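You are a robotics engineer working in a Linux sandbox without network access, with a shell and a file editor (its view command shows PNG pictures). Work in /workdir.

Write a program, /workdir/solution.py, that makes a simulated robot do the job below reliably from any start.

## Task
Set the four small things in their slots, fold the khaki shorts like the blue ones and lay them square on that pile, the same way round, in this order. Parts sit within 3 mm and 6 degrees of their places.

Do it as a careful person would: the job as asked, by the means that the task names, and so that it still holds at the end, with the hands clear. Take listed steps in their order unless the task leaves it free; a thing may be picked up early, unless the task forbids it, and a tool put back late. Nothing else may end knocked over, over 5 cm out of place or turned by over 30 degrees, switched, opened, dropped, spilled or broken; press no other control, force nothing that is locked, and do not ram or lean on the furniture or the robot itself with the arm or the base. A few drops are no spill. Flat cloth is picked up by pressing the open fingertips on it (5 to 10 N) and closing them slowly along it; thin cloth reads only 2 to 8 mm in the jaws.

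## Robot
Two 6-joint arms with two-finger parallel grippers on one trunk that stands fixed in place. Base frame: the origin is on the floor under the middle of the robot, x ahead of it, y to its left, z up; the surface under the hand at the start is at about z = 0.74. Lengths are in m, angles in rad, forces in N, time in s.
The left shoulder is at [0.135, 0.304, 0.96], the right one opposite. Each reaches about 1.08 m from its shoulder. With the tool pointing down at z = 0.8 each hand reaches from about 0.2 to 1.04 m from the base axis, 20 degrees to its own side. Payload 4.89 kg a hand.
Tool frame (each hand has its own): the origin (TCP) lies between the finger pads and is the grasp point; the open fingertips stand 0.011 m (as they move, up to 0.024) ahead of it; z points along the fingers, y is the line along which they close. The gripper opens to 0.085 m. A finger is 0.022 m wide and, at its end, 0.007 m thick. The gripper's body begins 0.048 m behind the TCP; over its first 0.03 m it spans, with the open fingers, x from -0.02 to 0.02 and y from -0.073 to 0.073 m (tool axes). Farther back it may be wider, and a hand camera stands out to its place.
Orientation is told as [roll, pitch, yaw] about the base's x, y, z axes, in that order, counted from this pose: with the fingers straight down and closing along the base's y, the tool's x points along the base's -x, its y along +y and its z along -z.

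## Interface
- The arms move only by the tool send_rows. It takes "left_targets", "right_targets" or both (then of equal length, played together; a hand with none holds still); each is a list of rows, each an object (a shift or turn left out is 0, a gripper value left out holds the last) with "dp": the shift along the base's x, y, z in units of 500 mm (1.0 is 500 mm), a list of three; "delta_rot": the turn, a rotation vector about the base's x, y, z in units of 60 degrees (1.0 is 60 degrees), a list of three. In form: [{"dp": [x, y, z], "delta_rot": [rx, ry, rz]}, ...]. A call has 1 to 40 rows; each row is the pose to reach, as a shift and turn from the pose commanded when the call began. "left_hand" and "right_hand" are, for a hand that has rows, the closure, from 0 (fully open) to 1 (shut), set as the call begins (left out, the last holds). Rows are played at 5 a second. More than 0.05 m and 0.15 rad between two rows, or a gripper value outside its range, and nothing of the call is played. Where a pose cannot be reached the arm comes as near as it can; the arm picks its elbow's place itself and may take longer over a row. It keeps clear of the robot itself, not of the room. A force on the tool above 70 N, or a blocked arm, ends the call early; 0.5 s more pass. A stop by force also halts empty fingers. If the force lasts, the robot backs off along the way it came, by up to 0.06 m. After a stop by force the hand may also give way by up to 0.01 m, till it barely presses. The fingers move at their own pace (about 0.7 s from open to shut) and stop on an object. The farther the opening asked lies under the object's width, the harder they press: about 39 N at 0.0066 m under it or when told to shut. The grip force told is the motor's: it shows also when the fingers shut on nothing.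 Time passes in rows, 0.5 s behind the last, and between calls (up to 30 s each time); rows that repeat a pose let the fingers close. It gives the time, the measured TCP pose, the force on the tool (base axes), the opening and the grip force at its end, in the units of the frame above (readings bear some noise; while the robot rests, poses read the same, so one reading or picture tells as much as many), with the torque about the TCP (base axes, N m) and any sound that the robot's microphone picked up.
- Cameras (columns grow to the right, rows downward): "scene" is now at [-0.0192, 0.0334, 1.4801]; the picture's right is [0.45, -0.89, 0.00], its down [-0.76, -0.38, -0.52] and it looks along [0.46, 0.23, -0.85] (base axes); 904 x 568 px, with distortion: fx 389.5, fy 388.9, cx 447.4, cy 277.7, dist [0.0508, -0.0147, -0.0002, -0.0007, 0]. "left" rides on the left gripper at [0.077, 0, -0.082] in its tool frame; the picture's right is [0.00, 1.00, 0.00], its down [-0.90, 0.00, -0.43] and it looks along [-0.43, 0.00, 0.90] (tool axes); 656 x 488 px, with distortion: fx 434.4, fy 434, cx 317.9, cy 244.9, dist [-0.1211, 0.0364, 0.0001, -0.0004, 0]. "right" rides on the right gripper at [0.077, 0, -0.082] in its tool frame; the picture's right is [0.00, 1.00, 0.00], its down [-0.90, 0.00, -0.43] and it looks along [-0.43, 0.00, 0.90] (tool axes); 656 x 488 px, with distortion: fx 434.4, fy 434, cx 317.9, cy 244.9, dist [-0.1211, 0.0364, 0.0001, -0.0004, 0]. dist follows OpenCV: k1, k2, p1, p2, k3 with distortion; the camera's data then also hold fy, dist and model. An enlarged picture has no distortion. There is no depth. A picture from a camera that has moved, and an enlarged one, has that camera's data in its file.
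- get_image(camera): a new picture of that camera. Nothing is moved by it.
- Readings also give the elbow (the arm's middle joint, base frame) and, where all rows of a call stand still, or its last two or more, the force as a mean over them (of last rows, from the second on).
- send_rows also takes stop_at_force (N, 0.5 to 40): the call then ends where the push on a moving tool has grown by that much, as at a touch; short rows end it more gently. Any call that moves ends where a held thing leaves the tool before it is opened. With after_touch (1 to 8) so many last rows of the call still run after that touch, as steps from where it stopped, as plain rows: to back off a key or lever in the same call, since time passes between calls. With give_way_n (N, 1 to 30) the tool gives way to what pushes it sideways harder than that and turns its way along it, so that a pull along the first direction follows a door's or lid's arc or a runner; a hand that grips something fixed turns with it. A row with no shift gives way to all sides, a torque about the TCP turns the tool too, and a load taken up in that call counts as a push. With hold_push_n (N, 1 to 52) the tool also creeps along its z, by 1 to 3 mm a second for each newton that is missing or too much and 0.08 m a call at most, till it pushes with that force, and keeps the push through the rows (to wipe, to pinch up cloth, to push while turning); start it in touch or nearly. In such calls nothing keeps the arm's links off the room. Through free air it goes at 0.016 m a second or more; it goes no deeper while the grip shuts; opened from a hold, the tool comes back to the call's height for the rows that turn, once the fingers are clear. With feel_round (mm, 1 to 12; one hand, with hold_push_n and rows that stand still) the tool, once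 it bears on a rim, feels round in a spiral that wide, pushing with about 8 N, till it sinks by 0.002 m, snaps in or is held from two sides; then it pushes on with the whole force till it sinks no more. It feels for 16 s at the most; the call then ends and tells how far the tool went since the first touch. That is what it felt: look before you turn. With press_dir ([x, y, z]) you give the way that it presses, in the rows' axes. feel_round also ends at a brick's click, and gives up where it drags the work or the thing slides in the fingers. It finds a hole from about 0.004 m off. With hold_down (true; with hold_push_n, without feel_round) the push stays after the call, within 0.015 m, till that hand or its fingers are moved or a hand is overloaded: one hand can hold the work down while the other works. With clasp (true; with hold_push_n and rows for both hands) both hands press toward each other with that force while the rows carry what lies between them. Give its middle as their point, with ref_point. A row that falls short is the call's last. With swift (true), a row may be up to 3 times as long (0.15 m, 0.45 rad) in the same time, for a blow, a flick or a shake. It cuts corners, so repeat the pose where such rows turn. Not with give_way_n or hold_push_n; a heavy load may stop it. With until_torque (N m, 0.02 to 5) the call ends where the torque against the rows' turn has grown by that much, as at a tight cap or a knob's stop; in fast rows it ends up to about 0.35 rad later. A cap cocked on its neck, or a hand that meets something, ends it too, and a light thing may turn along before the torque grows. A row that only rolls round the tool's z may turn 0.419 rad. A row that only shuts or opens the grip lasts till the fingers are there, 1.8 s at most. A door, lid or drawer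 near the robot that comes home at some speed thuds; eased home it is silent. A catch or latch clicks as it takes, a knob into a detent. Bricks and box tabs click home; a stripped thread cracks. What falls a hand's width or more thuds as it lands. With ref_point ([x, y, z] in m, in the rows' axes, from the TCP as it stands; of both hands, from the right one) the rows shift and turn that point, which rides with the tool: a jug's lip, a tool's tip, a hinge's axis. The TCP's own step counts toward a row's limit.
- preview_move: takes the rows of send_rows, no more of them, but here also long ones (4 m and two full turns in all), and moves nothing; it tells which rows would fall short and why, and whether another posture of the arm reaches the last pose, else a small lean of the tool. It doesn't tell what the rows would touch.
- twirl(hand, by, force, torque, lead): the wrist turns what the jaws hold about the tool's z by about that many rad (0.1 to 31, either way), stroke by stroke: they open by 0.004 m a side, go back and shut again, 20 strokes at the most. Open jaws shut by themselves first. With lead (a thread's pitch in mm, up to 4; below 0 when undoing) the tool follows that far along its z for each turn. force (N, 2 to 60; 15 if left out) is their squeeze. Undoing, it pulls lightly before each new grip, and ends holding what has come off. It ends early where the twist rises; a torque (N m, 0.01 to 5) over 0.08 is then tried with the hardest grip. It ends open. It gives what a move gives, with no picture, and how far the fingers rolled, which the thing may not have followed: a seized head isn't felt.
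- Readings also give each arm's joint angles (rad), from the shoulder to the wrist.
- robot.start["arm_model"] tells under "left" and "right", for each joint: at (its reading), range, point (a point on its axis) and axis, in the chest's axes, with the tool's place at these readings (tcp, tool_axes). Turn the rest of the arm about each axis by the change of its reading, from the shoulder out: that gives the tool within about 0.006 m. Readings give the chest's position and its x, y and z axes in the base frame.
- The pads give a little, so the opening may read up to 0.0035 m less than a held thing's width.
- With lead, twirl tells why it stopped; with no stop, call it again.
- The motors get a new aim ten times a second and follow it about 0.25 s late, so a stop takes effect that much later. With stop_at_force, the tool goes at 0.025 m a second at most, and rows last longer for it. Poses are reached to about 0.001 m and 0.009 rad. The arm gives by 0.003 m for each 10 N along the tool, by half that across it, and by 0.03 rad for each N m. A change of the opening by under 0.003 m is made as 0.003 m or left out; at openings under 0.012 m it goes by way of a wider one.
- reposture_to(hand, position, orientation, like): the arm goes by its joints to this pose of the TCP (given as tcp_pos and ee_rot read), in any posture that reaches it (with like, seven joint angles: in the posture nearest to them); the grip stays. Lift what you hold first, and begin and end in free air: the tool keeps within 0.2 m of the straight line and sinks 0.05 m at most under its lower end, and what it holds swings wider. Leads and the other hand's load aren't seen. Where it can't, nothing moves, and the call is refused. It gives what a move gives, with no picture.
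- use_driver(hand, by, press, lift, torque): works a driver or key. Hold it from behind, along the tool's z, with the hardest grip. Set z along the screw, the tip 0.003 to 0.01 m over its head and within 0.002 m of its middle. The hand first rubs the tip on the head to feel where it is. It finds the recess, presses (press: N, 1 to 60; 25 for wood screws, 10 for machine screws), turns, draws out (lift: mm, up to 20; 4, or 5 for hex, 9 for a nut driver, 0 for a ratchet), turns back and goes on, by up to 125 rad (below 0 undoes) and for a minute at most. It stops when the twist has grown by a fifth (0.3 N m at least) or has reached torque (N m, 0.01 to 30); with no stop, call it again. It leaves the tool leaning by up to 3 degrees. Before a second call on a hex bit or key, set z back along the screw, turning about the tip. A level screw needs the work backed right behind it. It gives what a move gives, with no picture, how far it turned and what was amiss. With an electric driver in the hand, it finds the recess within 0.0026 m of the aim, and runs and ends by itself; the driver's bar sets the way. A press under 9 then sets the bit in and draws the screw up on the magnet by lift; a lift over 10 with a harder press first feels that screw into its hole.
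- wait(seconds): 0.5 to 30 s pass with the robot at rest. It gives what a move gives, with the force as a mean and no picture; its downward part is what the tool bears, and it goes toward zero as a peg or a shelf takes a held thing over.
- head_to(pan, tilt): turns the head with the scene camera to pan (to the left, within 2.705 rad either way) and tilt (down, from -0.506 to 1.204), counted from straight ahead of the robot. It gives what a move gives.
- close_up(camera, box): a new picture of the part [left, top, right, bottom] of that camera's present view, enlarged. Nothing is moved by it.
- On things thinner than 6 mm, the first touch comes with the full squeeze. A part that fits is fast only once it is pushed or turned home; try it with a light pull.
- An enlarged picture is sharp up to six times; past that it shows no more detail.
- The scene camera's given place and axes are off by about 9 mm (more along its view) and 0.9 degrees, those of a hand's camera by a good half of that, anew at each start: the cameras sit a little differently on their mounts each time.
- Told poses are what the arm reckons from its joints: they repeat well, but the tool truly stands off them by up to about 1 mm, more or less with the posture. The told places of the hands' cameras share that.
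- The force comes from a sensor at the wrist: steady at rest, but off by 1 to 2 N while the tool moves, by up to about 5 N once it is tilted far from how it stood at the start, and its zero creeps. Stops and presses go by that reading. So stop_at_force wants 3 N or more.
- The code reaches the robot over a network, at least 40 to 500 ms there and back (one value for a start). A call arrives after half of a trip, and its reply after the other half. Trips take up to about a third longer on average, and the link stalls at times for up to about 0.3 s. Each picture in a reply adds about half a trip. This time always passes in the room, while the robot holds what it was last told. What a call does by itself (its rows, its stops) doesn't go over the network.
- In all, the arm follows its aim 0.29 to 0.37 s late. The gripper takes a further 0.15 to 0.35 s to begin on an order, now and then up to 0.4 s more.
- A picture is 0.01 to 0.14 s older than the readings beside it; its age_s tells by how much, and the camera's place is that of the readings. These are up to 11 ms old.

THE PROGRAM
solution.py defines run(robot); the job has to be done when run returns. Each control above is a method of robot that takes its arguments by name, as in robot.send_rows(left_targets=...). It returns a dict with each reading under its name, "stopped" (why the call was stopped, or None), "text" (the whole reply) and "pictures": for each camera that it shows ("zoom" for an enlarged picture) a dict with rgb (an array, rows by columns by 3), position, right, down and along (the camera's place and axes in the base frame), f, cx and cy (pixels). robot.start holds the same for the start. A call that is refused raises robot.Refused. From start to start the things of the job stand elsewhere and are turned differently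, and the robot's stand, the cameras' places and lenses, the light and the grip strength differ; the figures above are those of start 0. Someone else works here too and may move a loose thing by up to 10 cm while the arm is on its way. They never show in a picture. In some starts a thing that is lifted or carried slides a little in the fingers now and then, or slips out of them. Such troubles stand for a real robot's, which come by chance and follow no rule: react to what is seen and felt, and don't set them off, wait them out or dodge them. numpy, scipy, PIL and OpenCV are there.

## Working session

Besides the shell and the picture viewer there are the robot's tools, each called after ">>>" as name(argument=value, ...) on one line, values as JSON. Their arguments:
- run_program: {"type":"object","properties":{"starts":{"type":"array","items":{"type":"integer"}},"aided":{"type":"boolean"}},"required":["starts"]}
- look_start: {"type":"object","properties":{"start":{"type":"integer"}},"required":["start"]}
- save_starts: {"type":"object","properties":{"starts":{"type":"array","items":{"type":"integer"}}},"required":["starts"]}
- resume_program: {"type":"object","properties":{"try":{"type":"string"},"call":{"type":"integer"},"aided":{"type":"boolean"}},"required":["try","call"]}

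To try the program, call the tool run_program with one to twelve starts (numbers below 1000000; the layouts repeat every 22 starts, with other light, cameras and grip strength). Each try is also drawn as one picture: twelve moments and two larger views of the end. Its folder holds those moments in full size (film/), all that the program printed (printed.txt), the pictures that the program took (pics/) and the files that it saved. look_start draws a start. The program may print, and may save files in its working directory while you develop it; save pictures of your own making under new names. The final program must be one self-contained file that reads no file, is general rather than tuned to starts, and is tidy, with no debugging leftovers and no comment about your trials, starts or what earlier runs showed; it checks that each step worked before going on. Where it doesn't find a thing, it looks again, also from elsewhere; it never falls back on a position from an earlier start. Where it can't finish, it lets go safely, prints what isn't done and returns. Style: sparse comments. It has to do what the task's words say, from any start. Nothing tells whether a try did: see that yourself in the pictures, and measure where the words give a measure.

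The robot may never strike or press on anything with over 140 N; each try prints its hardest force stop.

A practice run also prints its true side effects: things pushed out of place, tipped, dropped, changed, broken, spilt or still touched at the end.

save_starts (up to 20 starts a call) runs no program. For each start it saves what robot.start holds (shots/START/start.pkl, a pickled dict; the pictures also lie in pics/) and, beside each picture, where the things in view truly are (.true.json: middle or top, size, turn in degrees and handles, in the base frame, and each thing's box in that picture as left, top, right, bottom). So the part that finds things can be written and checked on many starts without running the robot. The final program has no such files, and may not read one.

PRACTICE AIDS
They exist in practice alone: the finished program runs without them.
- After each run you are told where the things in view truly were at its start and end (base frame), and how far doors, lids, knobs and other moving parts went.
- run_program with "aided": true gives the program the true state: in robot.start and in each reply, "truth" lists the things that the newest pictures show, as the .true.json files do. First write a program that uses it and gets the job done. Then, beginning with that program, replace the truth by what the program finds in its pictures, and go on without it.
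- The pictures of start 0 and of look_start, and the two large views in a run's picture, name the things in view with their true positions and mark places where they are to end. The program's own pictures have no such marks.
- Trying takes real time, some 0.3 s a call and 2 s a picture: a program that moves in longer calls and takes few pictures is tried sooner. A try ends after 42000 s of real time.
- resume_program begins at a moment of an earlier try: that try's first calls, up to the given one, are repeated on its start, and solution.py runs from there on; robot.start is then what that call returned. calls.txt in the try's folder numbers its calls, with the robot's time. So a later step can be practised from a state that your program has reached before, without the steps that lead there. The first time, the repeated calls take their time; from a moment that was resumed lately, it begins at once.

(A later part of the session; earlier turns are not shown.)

```bash
cd /workdir && cat src/f_shorts.py
```

```text
# ---------------------------------------------------------------- the shorts

# heading of the folded shorts' diagonal toward the corner where the crease meets the centre fold
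DIAGONAL = 2.31
# the waistband's way (ahead of the crease, height, tilt) while the legs are laid down
LEGS = [(0.33, 0.55), (0.05, 0.375), (-0.04, 0.315, -0.15), (-0.11, 0.26, -0.3)]


def level(h, p, roll=0.0, tilt=1.57):
    """A pose with the fingers pointing forward and inward."""
    return np.array(p, float), aim(-0.7 * SIDE[h], tilt, SIDE[h] * roll)


def beside(h):
    return level(h, [0.52, 0.26 * SIDE[h], 1.08], 0, 1.3)


def tip_at(h, p, R):
    """A pose that puts the shut fingers' tips at a point, leaned as far as the arm needs."""
    return nearest(h, p - 0.024 * leaned(h, p, R)[:, 2], R, 0.812)


def across(v):
    return np.array([-v[1], v[0]])


def tow(start, first, goal, last):
    """A way, within the left arm's reach, for a corner that draws a sheet behind it like a trailer, and the sheet's headings.

    It has to suit a limp sheet and a stiff one alike, so it turns early and ends nearly straight."""
    def way(p):
        courses, step = np.interp(np.linspace(0, 1, 24), np.linspace(0, 1, 7), p[1:]), p[0] / 24
        headings = [np.full(2, first)]
        for course in courses:
            hitch = course - headings[-1]
            headings.append(headings[-1] + step * np.sin(hitch) / np.interp(abs(hitch), [0.1, 0.5], [1, V["limp"]]) / V["lengths"])
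        return start + step * np.cumsum(np.c_[np.cos(courses), np.sin(courses)], 0), np.array(headings[1:]), courses

    def misfit(p):
        places, headings, courses = way(p)
        beyond = np.linalg.norm(places - SHOULDER["left"][:2], axis=1) - 1.08
        return np.r_[1000 * (places[-1] - goal), 50 * (headings[-1] - last), np.linspace(0.6, 1.5, 24) * (courses - headings.mean(1)), 0.5 * np.diff(p[1:]), 300 * np.maximum(beyond, 0)]
    places, headings, _ = way(least_squares(misfit, np.r_[np.linalg.norm(goal - start), np.full(7, heading(goal - start))], max_nfev=30).x)
    return np.vstack([start, places]), np.r_[first, headings.mean(1)]


class Shorts:
    """Opens the heap out in the air, halves it on the bench, folds it by laying it down and draws it onto the pile."""

    def __init__(self, bot, kit):
        self.bot, self.kit = bot, kit
        self.middle = kit.world([-0.078, 0], BOARD)[:2]
        self.front = kit.world([kit.edge, 0], 0)[0]
        self.board = np.array([kit.world([x, y], z) for x in (-0.233, 0.077) for y in (-0.12, 0.12) for z in (TABLE, RIM + 0.01)])
        self.top = np.array([np.clip(self.front + 0.07, 0.62, 0.73), 0, 1.64])
        self.pile = self.rolls = self.apart = None
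        self.drop = 0.435
        self.last = self.middle + [0, 0.45]

    # -- looking

    def overhead(self, h, xy, height, swivels=(0, 1.3, -1.3, 2.4, -2.4)):
        b = self.bot
        now = posture(h, *b.pose[h])[2]
        poses = [eye(h, at(xy, TABLE), height, swivel, 0) for swivel in swivels]
        cost = lambda pose: np.arccos(min(1, -(pose[1] @ LENS_AXES[:, 2])[2])) + 0.07 * abs(posture(h, *pose)[2] - now) + (not reaches(h, *pose))
        b.go(h, min(poses, key=cost), grip=0.085, **FAST)
        return b.look(h)

    def cloth(self, view, low=TABLE + 0.003, high=TABLE + 0.012):
        return Patch(view, biggest(khaki(view, self.board)), low, high)

    def find_pile(self):
        for offset in ((0.05, 0.88), (0.05, 0.5), (0.1, 1.25), (0.4, 0.85), (0.05, 0.1)):
            xy = self.middle + offset
            for _ in range(3):
                view = self.overhead("left", xy, 0.5)
                patch = Patch(view, biggest(blue(view)), TABLE + 0.004, PILE_TOP)
                if patch.area < 0.01:
                    break
                place, error = patch.fit(np.arange(8) * np.pi / 4)
                trace(self.bot, "pile", place, error, patch.area, patch.whole)  # dev
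                if error < 0.009 and abs(patch.area - 0.068) < 0.012 and np.linalg.norm(patch.middle - xy) < 0.12:
                    self.pile = np.array([*place[:2], heading(rot2(place[2])[:, 0])])
                    return
                xy = patch.middle
        raise Trouble("the blue pile wasn't found")

    def find(self):
        """The hand on whose side the shorts lie, and their outline."""
        b = self.bot
        for xy in [self.last] + [self.middle + offset for offset in ((-0.05, -0.28), (0, 0.45), (0.05, 0.88), (0.1, 0), (0.4, 0.45))]:
            for _ in range(3):
                h = "left" if xy[1] > self.middle[1] - 0.1 else "right"
                if np.linalg.norm(b.pose[OTHER[h]][0] - parked(OTHER[h])[0]) > 0.01:
                    b.go(OTHER[h], parked(OTHER[h]), grip=0.085, **FAST)
                patch = self.cloth(self.overhead(h, xy, 0.48), TABLE + 0.003, TABLE + 0.03)
                if patch.area < 0.008:
                    break
                if np.linalg.norm(patch.middle - xy) < 0.1:
                    return h, patch
                xy = patch.middle
        raise Trouble("the khaki shorts weren't found")

    # -- gripping

    def holds(self, h, least=0.0008):
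        return least < self.bot.width(h) < 0.02

    def check(self, *hands):
        if not all(map(self.holds, hands)):
            raise Trouble("the cloth isn't in the fingers")

    def bring(self, *stops, **options):
        """A move of hands that hold the cloth."""
        stopped = self.bot.move(*stops, **options)
        if stopped:
            raise Trouble(stopped)
        self.check(*stops[0].keys() - {"rows"})

    def pinch(self, h, xy, R, width, z=TABLE):
        b = self.bot
        p = at(xy, z) - fingertip(width) * R[:, 2]
        b.go(h, (p + 0.07 * UP, R), (p + 0.03 * UP, R), grip=width, rest=1, **FAST)
        b.go(h, (p - 0.008 * UP, R), stop_at_force=4)
        trace(b, "touch", h); peek(b, h)  # dev
        b.go(h, b.pose[h], grip=0, rows=3, hold_push_n=8, press_dir=[0, 0, -1])
        trace(b, "pinch", h)  # dev
        self.last = np.array(xy)
        self.check(h)

    def let_go(self, *hands, width=0.04, rise=0.0):
        b = self.bot
        b.move({**{h: b.pose[h] for h in hands}, "rows": 4}, {h: b.shifted(h, rise * UP - 0.07 * b.pose[h][1][:, 2]) for h in hands}, grip={h: width for h in hands}, step=0.03)

    def stroke_off(self, way, *hands, height=0.011):
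        """Lets go, and strokes the pinched edge flat with the trailing finger."""
        b, width, stops = self.bot, 0.06, [{}, {}, {}]
        for h in hands:
            p, R = b.pose[h]
            end, R = nearest(h, at(p[:2] + V["stroke"] * way, TABLE + 0.06), R)
            tips = np.array([[x, y, fingertip(width)] for x in (-0.011, 0.011) for y in (-width / 2, width / 2)]) @ R.T
            z = TABLE + height - tips[:, 2].min()
            for stop, q in zip(stops, (at(p, z), at(end, z), at(end, z + 0.06))):
                stop[h] = q, R
        b.move({**{h: b.pose[h] for h in hands}, "rows": 4}, {**stops[0], "rows": 2}, {**stops[1], "rows": 5}, stops[2], grip={h: width for h in hands})

    def hoist(self, h):
        """Takes the cloth straight up, then to the middle, where the other hand can get at it."""
        b = self.bot
        p, R = b.pose[h]
        stops = [{h: nearest(h, at([max(p[0], self.front + 0.08), p[1]], 1.3), R, 0.78), "rows": 7}] if p[2] < 1.2 else []
        self.bring(*stops, {h: level(h, self.top, 1.57), "rows": 14}, **FAST)
        b.go(OTHER[h], beside(OTHER[h]), grip=0.085, **FAST)
        trace(b, "hoisted", h)  # dev

    def withdraw(self, h):
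        if np.linalg.norm(self.bot.pose[h][0] - parked(h)[0]) > 0.01:
            self.let_go(h, width=0.085, rise=0.05)
            self.bot.go(h, parked(h), **FAST)

    def regain(self):
        """Returns a hand that has the cloth, with the other one free."""
        holder = next(filter(self.holds, HANDS), None)
        for h in HANDS:
            if h != holder:
                self.withdraw(h)
        return holder or self.pick_up()

    def pick_up(self):
        b = self.bot
        h, patch = self.find()
        inside = grid(patch.middle, (0.2, 0.2), 0, 0.015)[..., :2].reshape(-1, 2)
        far = np.linalg.norm(inside - SHOULDER[h][:2], axis=1)
        over_board = box_distance(inside - self.middle, np.array([0.145, 0.11])) < 0.04
        depth = -polygon_distance(inside, patch.ring[::3])
        xy = inside[(np.minimum(depth, 0.06) - 0.1 * np.linalg.norm(inside - patch.middle, axis=1) - np.maximum(far - 0.95, 0) * 0.5 - 0.05 * over_board).argmax()]
        R = pitched(h, at(xy, 0.81), aim(heading(xy - SHOULDER[h][:2])))
        on_pile = self.pile is not None and polygon_distance((xy - self.pile[:2]) @ rot2(self.pile[2]), FOLDED) < 0.03
        trace(b, "found", h, xy, patch.area, patch.middle)  # dev
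        if patch.area < 0.055 and not on_pile:
            b.go(h, (at(xy, TABLE + 0.19), R), (at(xy, TABLE + 0.085), R), **FAST)
            b.jaw(h, 0, rest=1)
            trace(b, "grabbed", h)  # dev
        if not self.holds(h):
            self.pinch(h, xy, R, 0.06, RIM + 0.02 if on_pile or box_distance(xy - self.middle, np.array([0.145, 0.11])) < 0.04 else TABLE + 0.008)
        return h

    # -- in the air

    def silhouette(self, x):
        """The hanging cloth as the head sees it, on an upright plane: a mask indexed by y and z, and its points."""
        view = self.bot.look("scene")
        X = np.stack(np.meshgrid(x, np.arange(-0.4, 0.401, 0.005), np.arange(0.85, 1.5, 0.005), indexing="ij"), -1)[0]
        return biggest(view.sample(X, khaki(view, self.board)), (abs(X[..., 1]) < 0.2) & (X[..., 2] > 1.15)) > 0, X

    def take_tip(self, h):
        """Takes the lowest corner of the cloth that hangs from the other hand."""
        b, axis = self.bot, self.top + [0.015, -0.01 * SIDE[OTHER[h]], 0]
        mask, X = self.silhouette(axis[0])
        if mask.sum() < 100:
            raise Trouble("no cloth hangs from the hand")
        height = max(0.97, X[mask][:, 2].min() + 0.02)
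        for attempt in range(5):
            groups = []
            for azimuth in (1.3, 0.45):
                R = aim(-SIDE[h] * azimuth, 1.13)
                b.go(h, (at(axis, height) - R @ (LENS + 0.3 * LENS_AXES[:, 2]), R), grip=0.085, **FAST)
                groups.append([(view, khaki(view, self.board)) for view in [b.look(h) for _ in range(3)]])
            tip = hanging_tip(groups, axis, height, 0.028)
            trace(b, "tip", h, tip, height)  # dev
            if tip is None:
                height = max(0.95, height + (-0.08, 0.16)[attempt % 2])
                continue
            for tilt in (1.57, 1.43, 1.3):
                R, under = level(h, tip, 0, tilt)[1], tip - 0.062 * UP
                way = [{h: (p, R)} for p in (under - 0.11 * R[:, 2], under, tip)]
                if "short" not in b.preview(*way):
                    break
            b.move(way[0], way[1], {**way[2], "rows": 3}, **FAST)
            b.jaw(h, 0, rest=1)
            trace(b, "took", h, tilt); peek(b, h)  # dev
            if self.holds(h, 0.0014):
                return
            b.move(way[2], way[1], way[0], grip={h: 0.085}, rows=2, **FAST)
            self.check(OTHER[h])
            height = tip[2]
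        raise Trouble("the hanging corner couldn't be caught")

    def wheel(self, upper, lower, sweep, length, middle, ends):
        """Swings the two hands about their middle, the upper one out to its own side."""
        b = self.bot
        (p, R), (q, Q) = b.pose[upper], b.pose[lower]
        start, stops = np.linalg.norm(p - q), []
        for s in np.arange(1, 15) / 14:
            arm = (start + (length - start) * min(1, 2.5 * s) - 0.03 * np.sin(np.pi * s)) / 2 * np.array([0, SIDE[upper] * np.sin(sweep * s), np.cos(sweep * s)])
            arm += (1 - s) * (p - q - start * UP) / 2
            centre = (1 - s) * (p + q) / 2 + s * middle
            stops.append({upper: (centre + arm, blend(R, ends[upper], s)), lower: (centre - arm, blend(Q, ends[lower], s))})
        self.bring(*stops, **FAST)

    def swap(self, upper):
        """Brings the lower hand to the top; the upper one lets go at the bottom."""
        b, lower = self.bot, OTHER[upper]
        length = min(0.42, 0.9 * np.linalg.norm(b.pose[upper][0] - b.pose[lower][0]))
        middle = self.top - length / 2 * np.array([0, 0.24 * SIDE[lower], 0.97])
        self.wheel(upper, lower, 2.9, length, middle, {upper: level(upper, middle, 0, 0.9)[1], lower: level(lower, middle, 1.57)[1]})
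        away = b.shifted(upper, [0, 0.05 * SIDE[upper], 0] - 0.14 * b.pose[upper][1][:, 2])
        b.move({upper: b.pose[upper], "rows": 4}, {upper: away, "rows": 3}, {upper: beside(upper)}, grip={upper: 0.085}, **FAST)
        trace(b, "swapped", lower)  # dev
        self.check(lower)

    def spread(self, upper):
        """Holds the cloth out between the hands. Returns None if it hangs evenly from both hems, else the hand to keep it."""
        b, lower = self.bot, OTHER[upper]
        length = np.linalg.norm(b.pose[upper][0] - b.pose[lower][0])
        middle = self.top - [0.04, 0, 0.09]
        self.wheel(upper, lower, np.pi / 2, min(0.62, length - 0.025), middle, {h: aim(0, 0.9, 1.57 * SIDE[h]) for h in HANDS})
        mask, X = self.silhouette(middle[0])
        if mask.sum() < 100:
            raise Trouble("no cloth hangs from the hands")
        P = X[mask]
        bottom = P[P[:, 2] < P[:, 2].min() + 0.07]
        side, drop = bottom[:, 1].mean(), middle[2] - bottom[:, 2].mean() + 0.03
        trace(b, "spread", length, np.ptp(bottom[:, 1]), side, drop)  # dev
        if np.ptp(bottom[:, 1]) > 0.27 and abs(side) < 0.075 and drop > 0.36:
            self.drop = np.clip(drop, 0.41, 0.46)
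            return None
        return "right" if side > 0 else "left"

    def take_hems(self, holder):
        """Goes from lowest corner to lowest corner till each hand has the outer corner of a hem."""
        b = self.bot
        self.hoist(holder)
        for attempt in range(6):
            self.take_tip(OTHER[holder])
            if attempt in (0, 3) or np.linalg.norm(b.pose["left"][0] - b.pose["right"][0]) < 0.58:
                self.swap(holder)
                holder = OTHER[holder]
                continue
            holder = self.spread(holder)
            if holder is None:
                return
            other = OTHER[holder]
            b.move({holder: level(holder, self.top + [0, 0.05 * SIDE[holder], 0], 1.57), other: level(other, self.top + [-0.04, 0.25 * SIDE[other], -0.39], 0, 0.9)}, rows=10, **FAST)
            self.let_go(other, width=0.085)
            b.move({holder: level(holder, self.top, 1.57), other: beside(other)}, rows=7, **FAST)
            self.check(holder)
        raise Trouble("the hems weren't found")

    # -- on the bench

    def lay_out(self):
        """Drags the shorts out flat beside the board, the waistband toward the robot and within the right arm's reach."""
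        b = self.bot
        x = max(self.front + 0.06, min(0.54, 0.62 - 0.8 * self.middle[1]))
        y = np.clip(np.sqrt(max(0, 0.915 ** 2 - (x - 0.055) ** 2)) - 0.236, self.middle[1] + 0.34, self.middle[1] + 0.41)
        start, span = max(x - 0.19, self.front + 0.015, 0.325), b.pose["left"][0][1] - b.pose["right"][0][1]

        def both(height):
            lying = self.drop - height
            tilt = np.interp(lying, [0, 0.17], [0.25 * (start > 0.38), 1.0])
            axes = {"left": aim(0, tilt, 1.2), "right": aim(0.5 * tilt, tilt, 0.5 * tilt - 1.57)}
            middle = np.array([np.interp(lying, [0, 0.17, 0.24, 0.38], [start, x + 0.225, x + 0.31, x + 0.37]), np.interp(lying, [0.17, 0.33], [y, self.middle[1] + 0.41]), TABLE + height])
            poses = {}
            for h in HANDS:
                p = middle + [0, SIDE[h] * (span - np.interp(height, [0.06, 0.2], [0.04, 0])) / 2, 0]
                while posture(h, p, leaned(h, p, axes[h]))[0] > 0.803 and p[0] > 0.3:
                    p[0] -= 0.008
                poses[h] = p, leaned(h, p, axes[h])
            return poses
        self.bring({**both(self.drop + 0.06), "rows": 14}, rest=3, **FAST)
        self.last = np.array([x + 0.07, y])
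        b.move(*map(both, np.linspace(self.drop, 0.06, 12)), step=0.04)
        self.let_go(*HANDS, width=0.06, rise=0.08)
        b.go("right", (at([0.45, y - 0.5], 1.05), aim(0.6, 0.6)), **FAST)
        trace(b, "laid", x, y)  # dev

    def halve(self):
        """Lays the waistband's left end on its right one. Returns the doubled band's folded end and open end."""
        b, h = self.bot, "left"
        for _ in range(2):
            patch = self.cloth(self.overhead(h, self.last, 0.48, [-heading(self.last - SHOULDER[h][:2])]), TABLE + 0.002, TABLE + 0.005)
            left, right, error = patch.waistband(0) if patch.area > 0.05 else (None, None, 1)
            trace(b, "waistband", left, right, error, patch.area)  # dev
            if left is not None and right is not None:
                break
            self.last = self.last + [0.08, 0]
        if left is None or right is None or error > 0.014 or not 0.33 < np.linalg.norm(right - left) < 0.4:
            raise Trouble("the waistband doesn't lie flat")
        u = unit(right - left)
        v = across(u)
        start, end = left + 0.033 * v, right - V["short"] * u + (0.033 + V["back"]) * v
        self.pinch(h, start, aim(heading(v)), 0.044)
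        radius = np.linalg.norm(end - start) / 2
        arc = lambda t: at(start + (end - start) * (1 - np.cos(t)) / 2 + 0.51 * radius * np.sin(t) * v, TABLE + 0.029 + 0.6 * radius * np.sin(t) + 0.012 * t / np.pi)
        self.bring(*({h: (arc(t), aim(heading(v)))} for t in np.linspace(0, np.pi, 17)[1:]))
        trace(b, "halved"); peek(b, h)  # dev
        self.stroke_off(u, h, height=V["wipe"])
        middle = (left + right) / 2
        patch = self.cloth(self.overhead(h, middle + 0.1 * v + 0.09 * u, 0.38, [heading(v) - heading(middle - SHOULDER[h][:2])]), TABLE + 0.003, TABLE + 0.008)
        ends = [patch.corner(middle, u, v), patch.corner(right, -u, v)] if patch.area > 0.02 else [None]
        trace(b, "doubled", *ends, middle, right)  # dev
        if any(end is None for end in ends) or not 0.14 < np.linalg.norm(ends[1] - ends[0]) < 0.225:
            raise Trouble("the waistband isn't folded in half")
        return ends

    def take_pair(self, yaw, grips, width):
        """Pinches two corners from outside; a grip is a place, the way inward (from yaw) and the hand's roll."""
        b = self.bot
        b.go("left", nearest("left", at(grips["left"][0] + rot2(yaw) @ [0, 0.12], 1.0), aim(yaw, 0, grips["left"][2] - grips["left"][1])), **FAST)
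        for h in ("right", "left"):
            xy, inward, roll = grips[h]
            self.pinch(h, xy, pitched(h, at(xy, 0.83), aim(yaw + inward, 0.17, roll)), width)
            b.go(h, b.shifted(h, 0.01 * UP))
        self.rolls = {h: roll - inward for h, (_, inward, roll) in grips.items()}
        self.apart = np.linalg.norm((b.pose["left"][0] - b.pose["right"][0])[:2])

    def bar(self, p, yaw, tilt=0.0, sag=0.0):
        """Poses of both hands with an edge between them, the left one at p and the right one lower by the angle sag."""
        frame = spin(yaw) @ turn([sag, 0, 0])
        poses = {h: (p - frame[:, 1] * self.apart * (h == "right"), frame @ aim(0, tilt, self.rolls[h])) for h in HANDS}
        inward = max((nearest(h, q, R)[0] - q for h, (q, R) in poses.items()), key=np.linalg.norm)
        return {h: (q + inward, leaned(h, q + inward, R)) for h, (q, R) in poses.items()}

    def tauten(self, p, yaw, most):
        b = self.bot
        self.apart = min(self.apart + 0.025, most)
        b.move(self.bar(p, yaw), step=0.002, stop_at_force=4)
        self.apart = np.linalg.norm(b.pose["left"][0] - b.pose["right"][0]) - V["slack"]
        self.check(*HANDS)

    def take_band(self, fold, ends):
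        """Lifts the shorts by both ends of the doubled waistband."""
        b = self.bot
        u = unit(ends - fold)
        v = across(u)
        self.take_pair(heading(v), {"left": (fold + 0.018 * u + V["edge"] * v, 0, 1.57), "right": (ends - V["inset"] * u + V["edge"] * v, 0, -1.57)}, 0.048)
        top = np.array([max(self.front + 0.05, min(fold[0] + 0.1, 0.62)), min(fold[1], 0.36), 1.29])
        self.bring(self.bar(at((fold + top[:2]) / 2 + [0.05, 0], 1.05), heading(v) / 2), self.bar(top, 0), step=0.04)
        self.tauten(top, 0, 0.17)
        trace(b, "hanging", self.apart); peek(b, "scene")  # dev

    def laying(self, corner, yaw, x, z, tilt=0.0):
        """The hands' poses over a site. Hanging, the flared legs swing toward the centre fold, which a slant makes up for."""
        share = np.clip((z - 0.27) / 0.1, 0, 1)
        return self.bar(at(corner + rot2(yaw) @ [x, -0.018 - z * V["skew"] * share], TABLE + z), yaw - V["skew"] * share, tilt, V["sag"] * share)

    def site(self):
        """Where the crease is to meet the centre fold, and the fold's heading: left of the board if both arms get there."""
        yaw = -0.785
        corners = [self.middle + offset for offset in ((0.315, 0.375), (0.33, 0.325), (0.345, 0.28))]
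        corners = [corner for corner in corners if np.linalg.norm(corner + rot2(yaw) @ [-0.11, -0.17] - SHOULDER["right"][:2]) < V["site"]]
        if not corners:
            return np.array([max(0.5, self.front + 0.035), self.middle[1] - 0.135]), 0.0
        clear = lambda corner: "would meet" not in self.bot.preview(*(self.laying(corner, yaw, *way) for way in LEGS))
        return next(filter(clear, corners), corners[-1]), yaw

    def fold(self):
        """Lays the legs down, then the waist back over them."""
        b = self.bot
        corner, yaw = self.site()
        stop = lambda way: self.laying(corner, yaw, *way)
        self.bring({**stop(LEGS[0]), "rows": 14}, rest=3, **FAST)
        trace(b, "over site", corner - self.middle, yaw); peek(b, "scene")  # dev
        first = (b.pose["left"][0][:2] - corner) @ rot2(yaw)[:, 0]
        self.bring(*map(stop, [*np.linspace((first, LEGS[0][1]), LEGS[1], 5)[1:], *LEGS[2:]]), step=0.035)
        trace(b, "legs", first); peek(b, "scene")  # dev
        self.last = corner + rot2(yaw) @ [0.136, -0.15]
        self.bring(*map(stop, ((0, 0.255), (0.11, 0.21), (0.195, 0.125), (V["end"], 0.045))), step=0.035)
        self.stroke_off(rot2(yaw)[:, 0], *HANDS, height=V["wipe2"])
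        b.go("right", b.shifted("right", [-0.05, -0.1, 0.15]), parked("right"), grip=0.085, **FAST)
        return yaw

    def pack(self, yaw, low, high):
        """Outline, place and faults of the folded shorts."""
        patch = self.cloth(self.overhead("left", self.last, 0.46), low, high)
        if patch.area < 0.03:
            raise Trouble("the folded shorts weren't seen")
        place, error = patch.fit([yaw])
        xy = patch.local(place)
        size = np.ptp(xy, axis=0) - np.ptp(FOLDED, axis=0)
        out = polygon_distance(xy, FOLDED)
        trace(self.bot, "pack", place, error, size, out.max(), out.min(), patch.area, patch.whole)  # dev
        return patch, place, max(abs(size).max(), out.max(), -0.6 * out.min())

    def landing(self, yaw):
        y = self.middle[1] + 0.32
        x = min(self.middle[0] + 0.12, SHOULDER["right"][0] + np.sqrt(1.04 ** 2 - (y - SHOULDER["right"][1]) ** 2))
        way = (0.31, 0.36), (0.31, 0.3), (0.25, 0.255), (0.17, 0.195), (0.08, 0.125), (0, 0.055)
        return [self.bar(at([x, y] + rot2(yaw) @ [back, self.apart], TABLE + z), yaw) for back, z in way]

    def ferry(self, patch, place, grip):
        """Carries the folded shorts over the board, hanging from both ends of the crease; the left hand keeps its hold."""
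        b, xy = self.bot, patch.local(place)
        y = FOLDED[-1, 1] + 0.04
        end = place[:2] + rot2(place[2]) @ [xy[np.argsort(abs(xy[:, 1] - y) + (xy[:, 0] > 0))[:5], 0].mean() + 0.02, y]
        end[0] = max(end[0], self.front + 0.035)
        yaw = heading(across(end - grip[0]))
        self.take_pair(yaw, {"left": grip, "right": (end, 0, -1.57)}, 0.06)
        start = b.pose["left"][0][:2]
        top = at(start + rot2(yaw) @ [0.14, 0], TABLE + 0.36)
        self.bring(self.bar(at(start + rot2(yaw) @ [0.05, 0], TABLE + 0.17), yaw), self.bar(top, yaw), step=0.04)
        self.tauten(top, yaw, 0.235)
        trace(b, "pack up", self.apart); peek(b, "scene")  # dev
        yaw = next((yaw for yaw in (-0.85, -0.7) if "would meet" not in b.preview(*self.landing(yaw))), -0.55)
        first, *rest = self.landing(yaw)
        self.bring({**first, "rows": 14}, rest=3, **FAST)
        self.bring(*rest, step=0.035)
        trace(b, "landed", yaw); peek(b, "scene")  # dev
        self.let_go("right", rise=0.04)
        b.go("right", b.shifted("right", [-0.1, -0.2, 0.1]), parked("right"), grip=0.085, **FAST)
        return yaw

    def carry(self, patch, place):
        """Draws the folded shorts onto the pile by their thickest corner."""
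        b, h, yaw = self.bot, "left", place[2]
        corner, out = place[:2] + rot2(yaw) @ FOLDED[0], rot2(yaw + DIAGONAL)[:, 0]
        xy = corner + (((patch.points - corner) @ out).max() - 0.02) * out
        if place[1] < self.middle[1] - 0.1:
            yaw = self.ferry(patch, place, (xy, DIAGONAL - np.pi, -1.57))
        else:
            self.pinch(h, xy, pitched(h, at(xy, 0.83), aim(yaw + DIAGONAL - np.pi, 0.17, -1.57)), 0.06)
        start, last = b.pose[h][0] + 0.024 * b.pose[h][1][:, 2], self.pile[2] + DIAGONAL
        goal = self.pile[:2] + rot2(self.pile[2]) @ FOLDED[0] - V["pull"] * rot2(last)[:, 0]
        places, headings = tow(start[:2], yaw + DIAGONAL, goal, last)
        heights = np.interp(np.linspace(0, 1, len(places)), [0, 0.15, 0.7, 1], [start[2], PILE_TOP + V["low"], PILE_TOP + V["low"], PILE_TOP + 0.02])
        tilts = 0.6 * np.clip((1.05 - np.linalg.norm(places - SHOULDER[h][:2], axis=1)) / 0.1, 0.15, 1)
        stops = [{h: tip_at(h, at(xy, z), aim(ahead + np.pi, tilt, -1.57))} for xy, z, ahead, tilt in zip(places, heights, headings, tilts)][1:]
        stops = watch(self, stops, headings)  # dev
        self.bring(*stops, step=0.04)
        trace(b, "drawn", goal, headings[-1] - last); peek(b, h)  # dev
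        self.let_go(h, width=0.035, rise=0.03)
        self.last = self.pile[:2]

    def neat(self, slack):
        patch, place, fault = self.pack(self.pile[2], PILE_TOP + 0.002, PILE_TOP + 0.012)
        xy = patch.local(self.pile)
        edges = np.r_[xy.min(0) - FOLDED.min(0), xy.max(0) - FOLDED.max(0)]
        trace(self.bot, "edges", edges, place - self.pile)  # dev
        return fault < slack and abs(edges).max() < slack and abs(place[2] - self.pile[2]) < 5 * slack

    def put_down(self):
        """Sets what the hands hold down on the free part of the bench, and parks them."""
        b = self.bot
        for h in ("right", "left"):
            p, R = b.pose[h]
            if self.holds(h) and not self.holds(OTHER[h]) and p[2] > 0.95:
                self.withdraw(OTHER[h])
                self.last = np.array([max(0.55, self.front + 0.17), self.middle[1] + (0.42 if h == "left" else -0.27)])
                b.go(h, nearest(h, at(p, max(p[2], 1.5)), R, 0.78), nearest(h, at(self.last, 1.5), aim(0, 0.9, SIDE[h]), 0.78), rows=7, rest=3, **FAST)
                b.go(h, nearest(h, at(self.last, 0.86), aim(0, 0.3, SIDE[h])), rows=12, **FAST)
            self.withdraw(h)

    def attempt(self, slack):
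        self.bot.call("head_to", pan=0, tilt=0.35)
        self.take_hems(self.regain())
        self.lay_out()
        self.take_band(*self.halve())
        yaw = self.fold()
        self.find_pile()
        patch, place, fault = self.pack(yaw, TABLE + 0.004, TABLE + 0.014)
        if fault > slack + V["lenient"]:
            raise Trouble("the fold came out untidy")
        self.carry(patch, place)
        if not self.neat(slack):
            raise Trouble("the shorts don't lie neatly on the pile")


V = dict(short=0.02, back=-0.014, wipe=0.013, wipe2=0.015, stroke=0.06, inset=0.028, edge=0.018, slack=0.002, site=1.01, sag=0.2, skew=0.2, end=0.24, pull=0.03, low=0.05,
         limp=0.5, lengths=np.array([0.22, 0.32]), lenient=0.012)
```

```bash
cd /workdir && cat src/b_vision.py src/e_clothsee.py src/m_dev1.py src/z_dev.py build.py; grep -n "def " src/d_parts.py src/c_partsee.py
```

```text
# ---------------------------------------------------------------- pictures

class View:
    """A picture with its camera; mount is the camera's own error (shift, rotation vector)."""

    def __init__(self, pic, mount=np.zeros(6)):
        self.rgb = np.ascontiguousarray(pic["rgb"])
        self.K = np.array([[pic["f"], 0, pic["cx"]], [0, pic.get("fy", pic["f"]), pic["cy"]], [0, 0, 1.0]])
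        self.dist = np.array(pic.get("dist", np.zeros(5)), float)
        self.told = np.array(pic["position"], float), Rot.from_matrix(np.c_[pic["right"], pic["down"], pic["along"]]).as_matrix()
        self.hidden = np.zeros(self.rgb.shape[:2], bool)
        self.seat(mount)

    def seat(self, mount):
        self.pos, self.R = self.told[0] + self.told[1] @ mount[:3], self.told[1] @ turn(mount[3:])
        return self

    def project(self, X):
        V = (np.asarray(X, float) - self.pos) @ self.R
        xy = V[..., :2] / np.maximum(V[..., 2:], 1e-3)
        r2 = np.minimum((xy ** 2).sum(-1, keepdims=True), 2.5)
        return xy * (1 + self.dist[0] * r2 + self.dist[1] * r2 ** 2) * self.K.diagonal()[:2] + self.K[:2, 2]

    def sights(self, px):
        xy = cv2.undistortPoints(np.asarray(px, float).reshape(-1, 1, 2), self.K, self.dist)[:, 0]
        d = np.c_[xy, np.ones(len(xy))]
        return d / np.linalg.norm(d, axis=1, keepdims=True)

    def rays(self, px):
        return self.sights(px) @ self.R.T

    def plane(self, px, z):
        d = self.rays(px)
        return self.pos + d * ((z - self.pos[2]) / d[:, 2])[:, None]

    def sample(self, X, image=None):
        uv = self.project(X).astype(np.float32)
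        return cv2.remap(self.rgb if image is None else image, uv[..., 0], uv[..., 1], cv2.INTER_LINEAR)


def grid(centre, half, z, res, yaw=0.0):
    """Points of a level patch, indexed along its x and y."""
    xs, ys = (np.arange(-round(h / res), round(h / res) + 1) * res for h in half)
    xy = np.stack(np.meshgrid(xs, ys, indexing="ij"), -1) @ rot2(yaw).T + centre[:2]
    return np.dstack([xy, np.full(xy.shape[:2], z)])


def box_distance(P, half):
    q = np.abs(P) - half
    return np.linalg.norm(np.maximum(q, 0), axis=-1) + np.minimum(q.max(-1), 0)


def grey(rgb):
    return rgb.astype(np.float32) @ np.float32([0.2, 0.5, 0.3])


def logs(rgb, blur=1.0):
    return np.log(cv2.GaussianBlur(rgb.astype(np.float32), (0, 0), blur) + 3)


def disc(radius):
    return cv2.getStructuringElement(cv2.MORPH_ELLIPSE, (2 * radius + 1,) * 2)


def cover(view, pieces):
    drawn = np.zeros(view.rgb.shape[:2], np.uint8)
    for piece in pieces:
        cv2.fillConvexPoly(drawn, cv2.convexHull(view.project(piece).round().astype(np.int32)), 1)
    return drawn > 0


def jaws(view, width):
    """Pixels that the hand's own fingers may cover."""
    tip = fingertip(width) + 0.002
    pieces = [[[x, side * (width / 2 + y), z] for x in (-0.013, 0.013) for y in (-0.001, thick) for z in (-0.045, end)]
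              for side in (-1, 1) for thick, end in ((0.01, tip), (0.034, tip - 0.025))]
    return cover(view, view.told[0] + (np.array(pieces) - LENS) @ LENS_AXES @ view.told[1].T)


# ---------------------------------------------------------------- seeing cloth

PILE_TOP = 0.772
# the shorts' half width against the distance below the waistband
WAIST, SEAM = 0.187, ([0, 0.04, 0.1, 0.16, 0.22, 0.27, 0.33, 0.475], [0.187, 0.187, 0.216, 0.243, 0.264, 0.277, 0.289, 0.31])
# outline of folded shorts: x runs from the crease to the waistband, y toward the centre fold
FOLDED = np.array([[-0.136, 0.1525], [0.136, 0.1525], [0.136, -0.0345], [0.096, -0.0345], [0.067, -0.0485], [0.067, -0.1575], [-0.078, -0.1365], [-0.136, -0.1245]])


def greenness(view):
    """How much greener each pixel is than wood and wall, and which pixels are bluish."""
    L = logs(view.rgb, 1.2)
    green, warm = L @ np.float32([-1, 2, -1]), L[..., 0] - L[..., 2]
    lit = (L[..., 1] > np.log(22)) & ~view.hidden
    bluish = warm < np.percentile(warm[lit], 70) - 0.65
    return (green - np.percentile(green[lit & ~bluish], 25)) * (L[..., 1] > np.log(12)) * ~view.hidden, bluish


def tidy(mask, radius=2):
    return cv2.morphologyEx(cv2.morphologyEx(np.uint8(mask), cv2.MORPH_OPEN, disc(radius)), cv2.MORPH_CLOSE, disc(radius))


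def biggest(mask, within=None):
    """The connected piece of a mask that has the most pixels (within a region), with its holes filled."""
    count, labels = cv2.connectedComponents(np.uint8(mask))
    votes = np.bincount(labels.ravel() if within is None else labels[within], minlength=count + 1)[1:]
    piece = np.uint8((labels == 1 + votes.argmax()) & (votes.max() > 0))
    return cv2.drawContours(piece, cv2.findContours(piece, cv2.RETR_EXTERNAL, cv2.CHAIN_APPROX_NONE)[0], -1, 1, -1)


def khaki(view, board):
    """The shorts' pixels. The board (given by its corners) has nearly their hue, but is paler."""
    green, bluish = greenness(view)
    mask = (green > 0.115) & ~bluish
    behind = cover(view, [board]) if ((board - view.pos) @ view.R[:, 2] > 0.02).all() else np.zeros_like(mask)
    sure = cv2.erode(np.uint8(mask & ~behind), disc(4)) > 0
    light = cv2.GaussianBlur(grey(view.rgb), (0, 0), 1.2)
    if sure.sum() > 500:
        behind &= (light > 1.15 * np.percentile(light[sure], 80)) | (green < 0.8 * np.median(green[sure]))
    return tidy(mask & ~behind, 3)


def blue(view):
    green, bluish = greenness(view)
    return tidy(bluish & (green < -0.03), 3)


def polygon_distance(xy, corners):
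    """Distance to a polygon's outline, below zero inside."""
    a, d = xy[..., None, :] - corners, np.roll(corners, -1, 0) - corners
    gap = np.linalg.norm(a - np.clip((a * d).sum(-1) / (d * d).sum(-1), 0, 1)[..., None] * d, axis=-1).min(-1)
    b = a - d
    winding = np.arctan2(a[..., 0] * b[..., 1] - a[..., 1] * b[..., 0], (a * b).sum(-1)).sum(-1)
    return np.where(abs(winding) > 3, -gap, gap)


class Patch:
    """The outline of something flat that lies between two heights."""

    def __init__(self, view, mask, low, high):
        self.area = 0
        contours = cv2.findContours(mask, cv2.RETR_EXTERNAL, cv2.CHAIN_APPROX_NONE)[0]
        if contours and len(contours[0]) > 60:
            px = contours[0][::3, 0]
            free = cv2.erode(np.uint8(~view.hidden), disc(5), borderValue=0)[px[:, 1], px[:, 0]] > 0
            along = np.roll(px, -2, 0) - np.roll(px, 2, 0)
            xy, beside = (view.plane(q, high)[:, :2] for q in (px, px + along[:, ::-1] * [-0.2, 0.2]))
            facing = ((beside - xy) * (view.pos[:2] - xy)).sum(1) > 0
            xy[facing] = view.plane(px, low)[facing, :2]
            shape = cv2.moments(np.float32(1000 * xy))
            self.area, self.middle = shape["m00"] / 1e6, np.array([shape["m10"], shape["m01"]]) / max(shape["m00"], 1) / 1000
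            self.ring, self.points, self.whole = xy, xy[free], free.mean() > 0.97

    def local(self, place):
        return (self.points - place[:2]) @ rot2(place[2])

    def fit(self, yaws):
        """Place (x, y, yaw) of the folded outline that suits the patch best, and the mean misfit."""
        misfit = lambda p: polygon_distance(self.local(p)[::2], FOLDED)
        fits = [least_squares(misfit, [*(self.middle - rot2(a) @ [-0.012, 0.018]), a], x_scale=[0.01, 0.01, 0.1], loss="soft_l1", f_scale=0.004, max_nfev=20) for a in yaws]
        best = min(fits, key=lambda fit: fit.cost)
        return best.x, abs(best.fun).mean()

    def corner(self, near, a, b):
        """The corner near a point, between two edges that run from it in the directions a and b."""
        for _ in range(3):
            d = (self.points - near) @ np.c_[a, b]
            first = d[(abs(d[:, 0] - 0.03) < 0.018) & (abs(d[:, 1]) < 0.04), 1]
            second = d[(abs(d[:, 1] - 0.024) < 0.012) & (abs(d[:, 0]) < 0.05), 0]
            near = near + (np.median(first) * b if len(first) > 2 else 0) + (np.median(second) * a if len(second) > 2 else 0)
        return near if min(len(first), len(second)) > 2 and np.linalg.norm(self.points - near, axis=1).min() < 0.025 else None

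    def waistband(self, yaw):
        """Left and right end of a waistband from which the shorts run in about the direction yaw."""
        v = np.arange(0.01, 0.09, 0.01)
        model = np.vstack([np.c_[np.zeros(21), np.linspace(-WAIST, WAIST, 21)]] + [np.c_[v, side * np.interp(v, *SEAM)] for side in (-1, 1)])
        options = []
        for a in yaw + np.arange(-0.6, 0.61, 0.06):
            xy = self.points @ rot2(a)
            for middle in xy[xy[:, 0] < xy[:, 0].min() + 0.08][::2]:
                options.append((np.minimum(np.linalg.norm(middle + model[:, None] - xy[::2], axis=2).min(1), 0.035).mean(), a, rot2(a) @ middle))
        error, a, middle = min(options, key=lambda option: option[0])
        down, left = rot2(a).T
        ends = [self.corner(middle + side * WAIST * left, -side * left, down) for side in (1, -1)]
        return (*ends, error)


def hanging_tip(groups, axis, height, bite):
    """Middle of the hanging cloth a bite above its lowest point, from (view, mask) pairs grouped by viewpoint."""
    zs = height + np.arange(-0.09, 0.16, 0.005)
    X = np.stack([grid(axis, (0.16, 0.16), z, 0.005) for z in zs])
    flat = X.reshape(-1, X.shape[2], 3)
    solid = np.all([np.mean([view.sample(flat, mask) for view, mask in group], 0) > 0.5 for group in groups], 0).reshape(X.shape[:3])
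    labels = label(solid)[0]
    if not solid.any():
        return None
    solid = labels == np.bincount(labels[solid]).argmax()
    low = np.flatnonzero(solid.sum((1, 2)) > 2)
    if len(low) < 12 or low[0] == 0:
        return None
    top = low[0] + round(bite / 0.005)
    labels = label(solid[:top + 1])[0]
    lobe = labels == np.bincount(labels[low[0]][solid[low[0]]]).argmax()
    return at(X[:top + 1][lobe].mean(0), zs[top])


A, B, C = dict(sag=.2, skew=.2), dict(sag=.25, skew=.3), dict(sag=.1, skew=.25)
VARIANTS = {176: A, 177: B, 178: C, 179: A, 186: B, 195: C, 180: A, 181: B, 188: C, 191: A, 192: B, 190: A}


def run(robot):
    dev_open(); V.update(VARIANTS.get(dev_start(), {}), lenient=1)
    try:
        b = Bot(robot); kit = Kit(b)
        kit.survey()
        kit.seat_all(); trace(b, "done", kit.done)
        sh = Shorts(b, kit); t0 = b.state["clock"]; LIMIT[0] = t0 + 255
        try:
            while b.state["clock"] - t0 < 125:
                try:
                    sh.attempt(0.025); trace(b, "NEAT"); break
                except Trouble as e:
                    trace(b, "TROUBLE", e)
        except TimeoutError:
            return
        LIMIT[0] = 1e9
        if not any(map(sh.holds, HANDS)):
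            b.go("left", b.shifted("left", 0.05 * UP), parked("left"), **FAST)
            kit.verify(); trace(b, "verified", kit.done)
    except Exception:
        LOG[0].write(traceback.format_exc()); print(traceback.format_exc()[-120:])


import json, os, time, traceback
LIMIT = [1e9]; LOG = [None]; T0 = time.time()
def trace(b, *a):
    if LOG[0] is None: return
    if b.state['clock'] > LIMIT[0]: raise TimeoutError
    s = b.state; r = lambda v, n=3: np.round(v, n).tolist()
    f = lambda v: r(v, 4) if isinstance(v, (np.ndarray, float, np.floating)) else v
    if a[0] == "pic":
        LOG[1].write(json.dumps(dict(t=s["clock"], cam=a[1], mount=b.mount[a[1]].tolist(), truth=s.get("truth"), **{k: s[k] for k in s if k.endswith(("_tcp_pos", "_ee_rot", "_width", "_force"))})) + "\n"); LOG[1].flush(); return
    print(f"[{s['clock']:.1f}|{time.time() - T0:.0f}]", *map(f, a), "| L", r(s["left_tcp_pos"]), r(s["left_force"], 1), s["left_width"], "R", r(s["right_tcp_pos"]), r(s["right_force"], 1), s["right_width"], (s["stopped"] or "")[:90], file=LOG[0], flush=True)
def dev_open():
    LOG[:] = open("log.txt", "w"), open("pics.jsonl", "w")
def dev_start():
    return int(os.getcwd().split("start")[-1])
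PEEK = [True]
def peek(b, cam):
    if PEEK[0]: b.look(cam)
def watch(sh, stops, headings):
    if not PEEK[0]: return stops
    b = sh.bot; p = at(sh.pile[:2] + [0, -0.15], 0.77); R = aim(heading(p - [0.5, 0.2, 0]), 1.35)
    b.go("right", nearest("right", np.array([max(0.55, sh.middle[0] - 0.1), sh.middle[1] + 0.03, 1.2]), R), **FAST)
    for i, j in ((0, 9), (9, 15), (15, 20)):
        sh.bring(*stops[i:j], step=0.04); trace(b, "towing", headings[j - 1]); peek(b, "right")
    return stops[20:]
"""build.py MAIN [final]: joins src/*.py into solution.py (or OUT); 'final' strips the lines marked # dev."""
import sys, glob, os
def text(main, final=False):
    files = sorted(glob.glob("/workdir/src/[a-l]_*.py")) + [f"/workdir/src/{main}.py"] + ([] if final else ["/workdir/src/z_dev.py"])
    s = "".join(open(f).read() for f in files)
    return "".join(l for l in s.splitlines(True) if not (final and l.rstrip().endswith("# dev")))
if __name__ == "__main__":
    open(os.environ.get("OUT", "/workdir/solution.py"), "w").write(text(sys.argv[1], len(sys.argv) > 2))
src/d_parts.py:6:    def __init__(self, bot):
src/d_parts.py:14:    def world(self, xy, z):
src/d_parts.py:17:    def local(self, xy):
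src/d_parts.py:20:    def in_caddy(self, p):
src/d_parts.py:23:    def survey(self):
src/d_parts.py:38:    def caddy_in(self, view):
src/d_parts.py:42:    def calibrate(self, h):
src/d_parts.py:59:    def relocate(self):
src/d_parts.py:68:    def find_edge(self):
src/d_parts.py:77:    def slot(self, name):
src/d_parts.py:81:    def search(self, names):
src/d_parts.py:99:    def inspect(self, name, near, twist=0.0):
src/d_parts.py:113:    def seated(self, name, p, R):
src/d_parts.py:120:    def ground(self, P, name):
src/d_parts.py:130:    def grips(self, name, p, R, size, swivels, tilts):
src/d_parts.py:143:    def spare_place(self, name):
src/d_parts.py:148:    def plan(self, name, p, R):
src/d_parts.py:177:    def lower(self, p, R):
src/d_parts.py:190:    def shift(self, start, end, width):
src/d_parts.py:210:    def settle(self, name, near):
src/d_parts.py:236:    def seat_all(self):
src/d_parts.py:246:    def verify(self):
src/c_partsee.py:16:def slot_distance(name, xy):
src/c_partsee.py:23:def find_caddy(view, centre, half, yaws, res):
src/c_partsee.py:41:def slot_outline(name):
src/c_partsee.py:53:def slot_edges(view, caddy, names=PARTS):
src/c_partsee.py:72:def slot_misfit(view, edges, caddy):
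src/c_partsee.py:81:def calibrate(shots, caddy):
src/c_partsee.py:83:    def misfit(p):
src/c_partsee.py:89:def solids(name):
src/c_partsee.py:99:def speckle(rgb):
src/c_partsee.py:104:def spot(view, name, allowed):
src/c_partsee.py:123:def outline(view, name, near):
src/c_partsee.py:148:def fit_part(name, views, near, lowest):
src/c_partsee.py:162:        def misfit(p):
```

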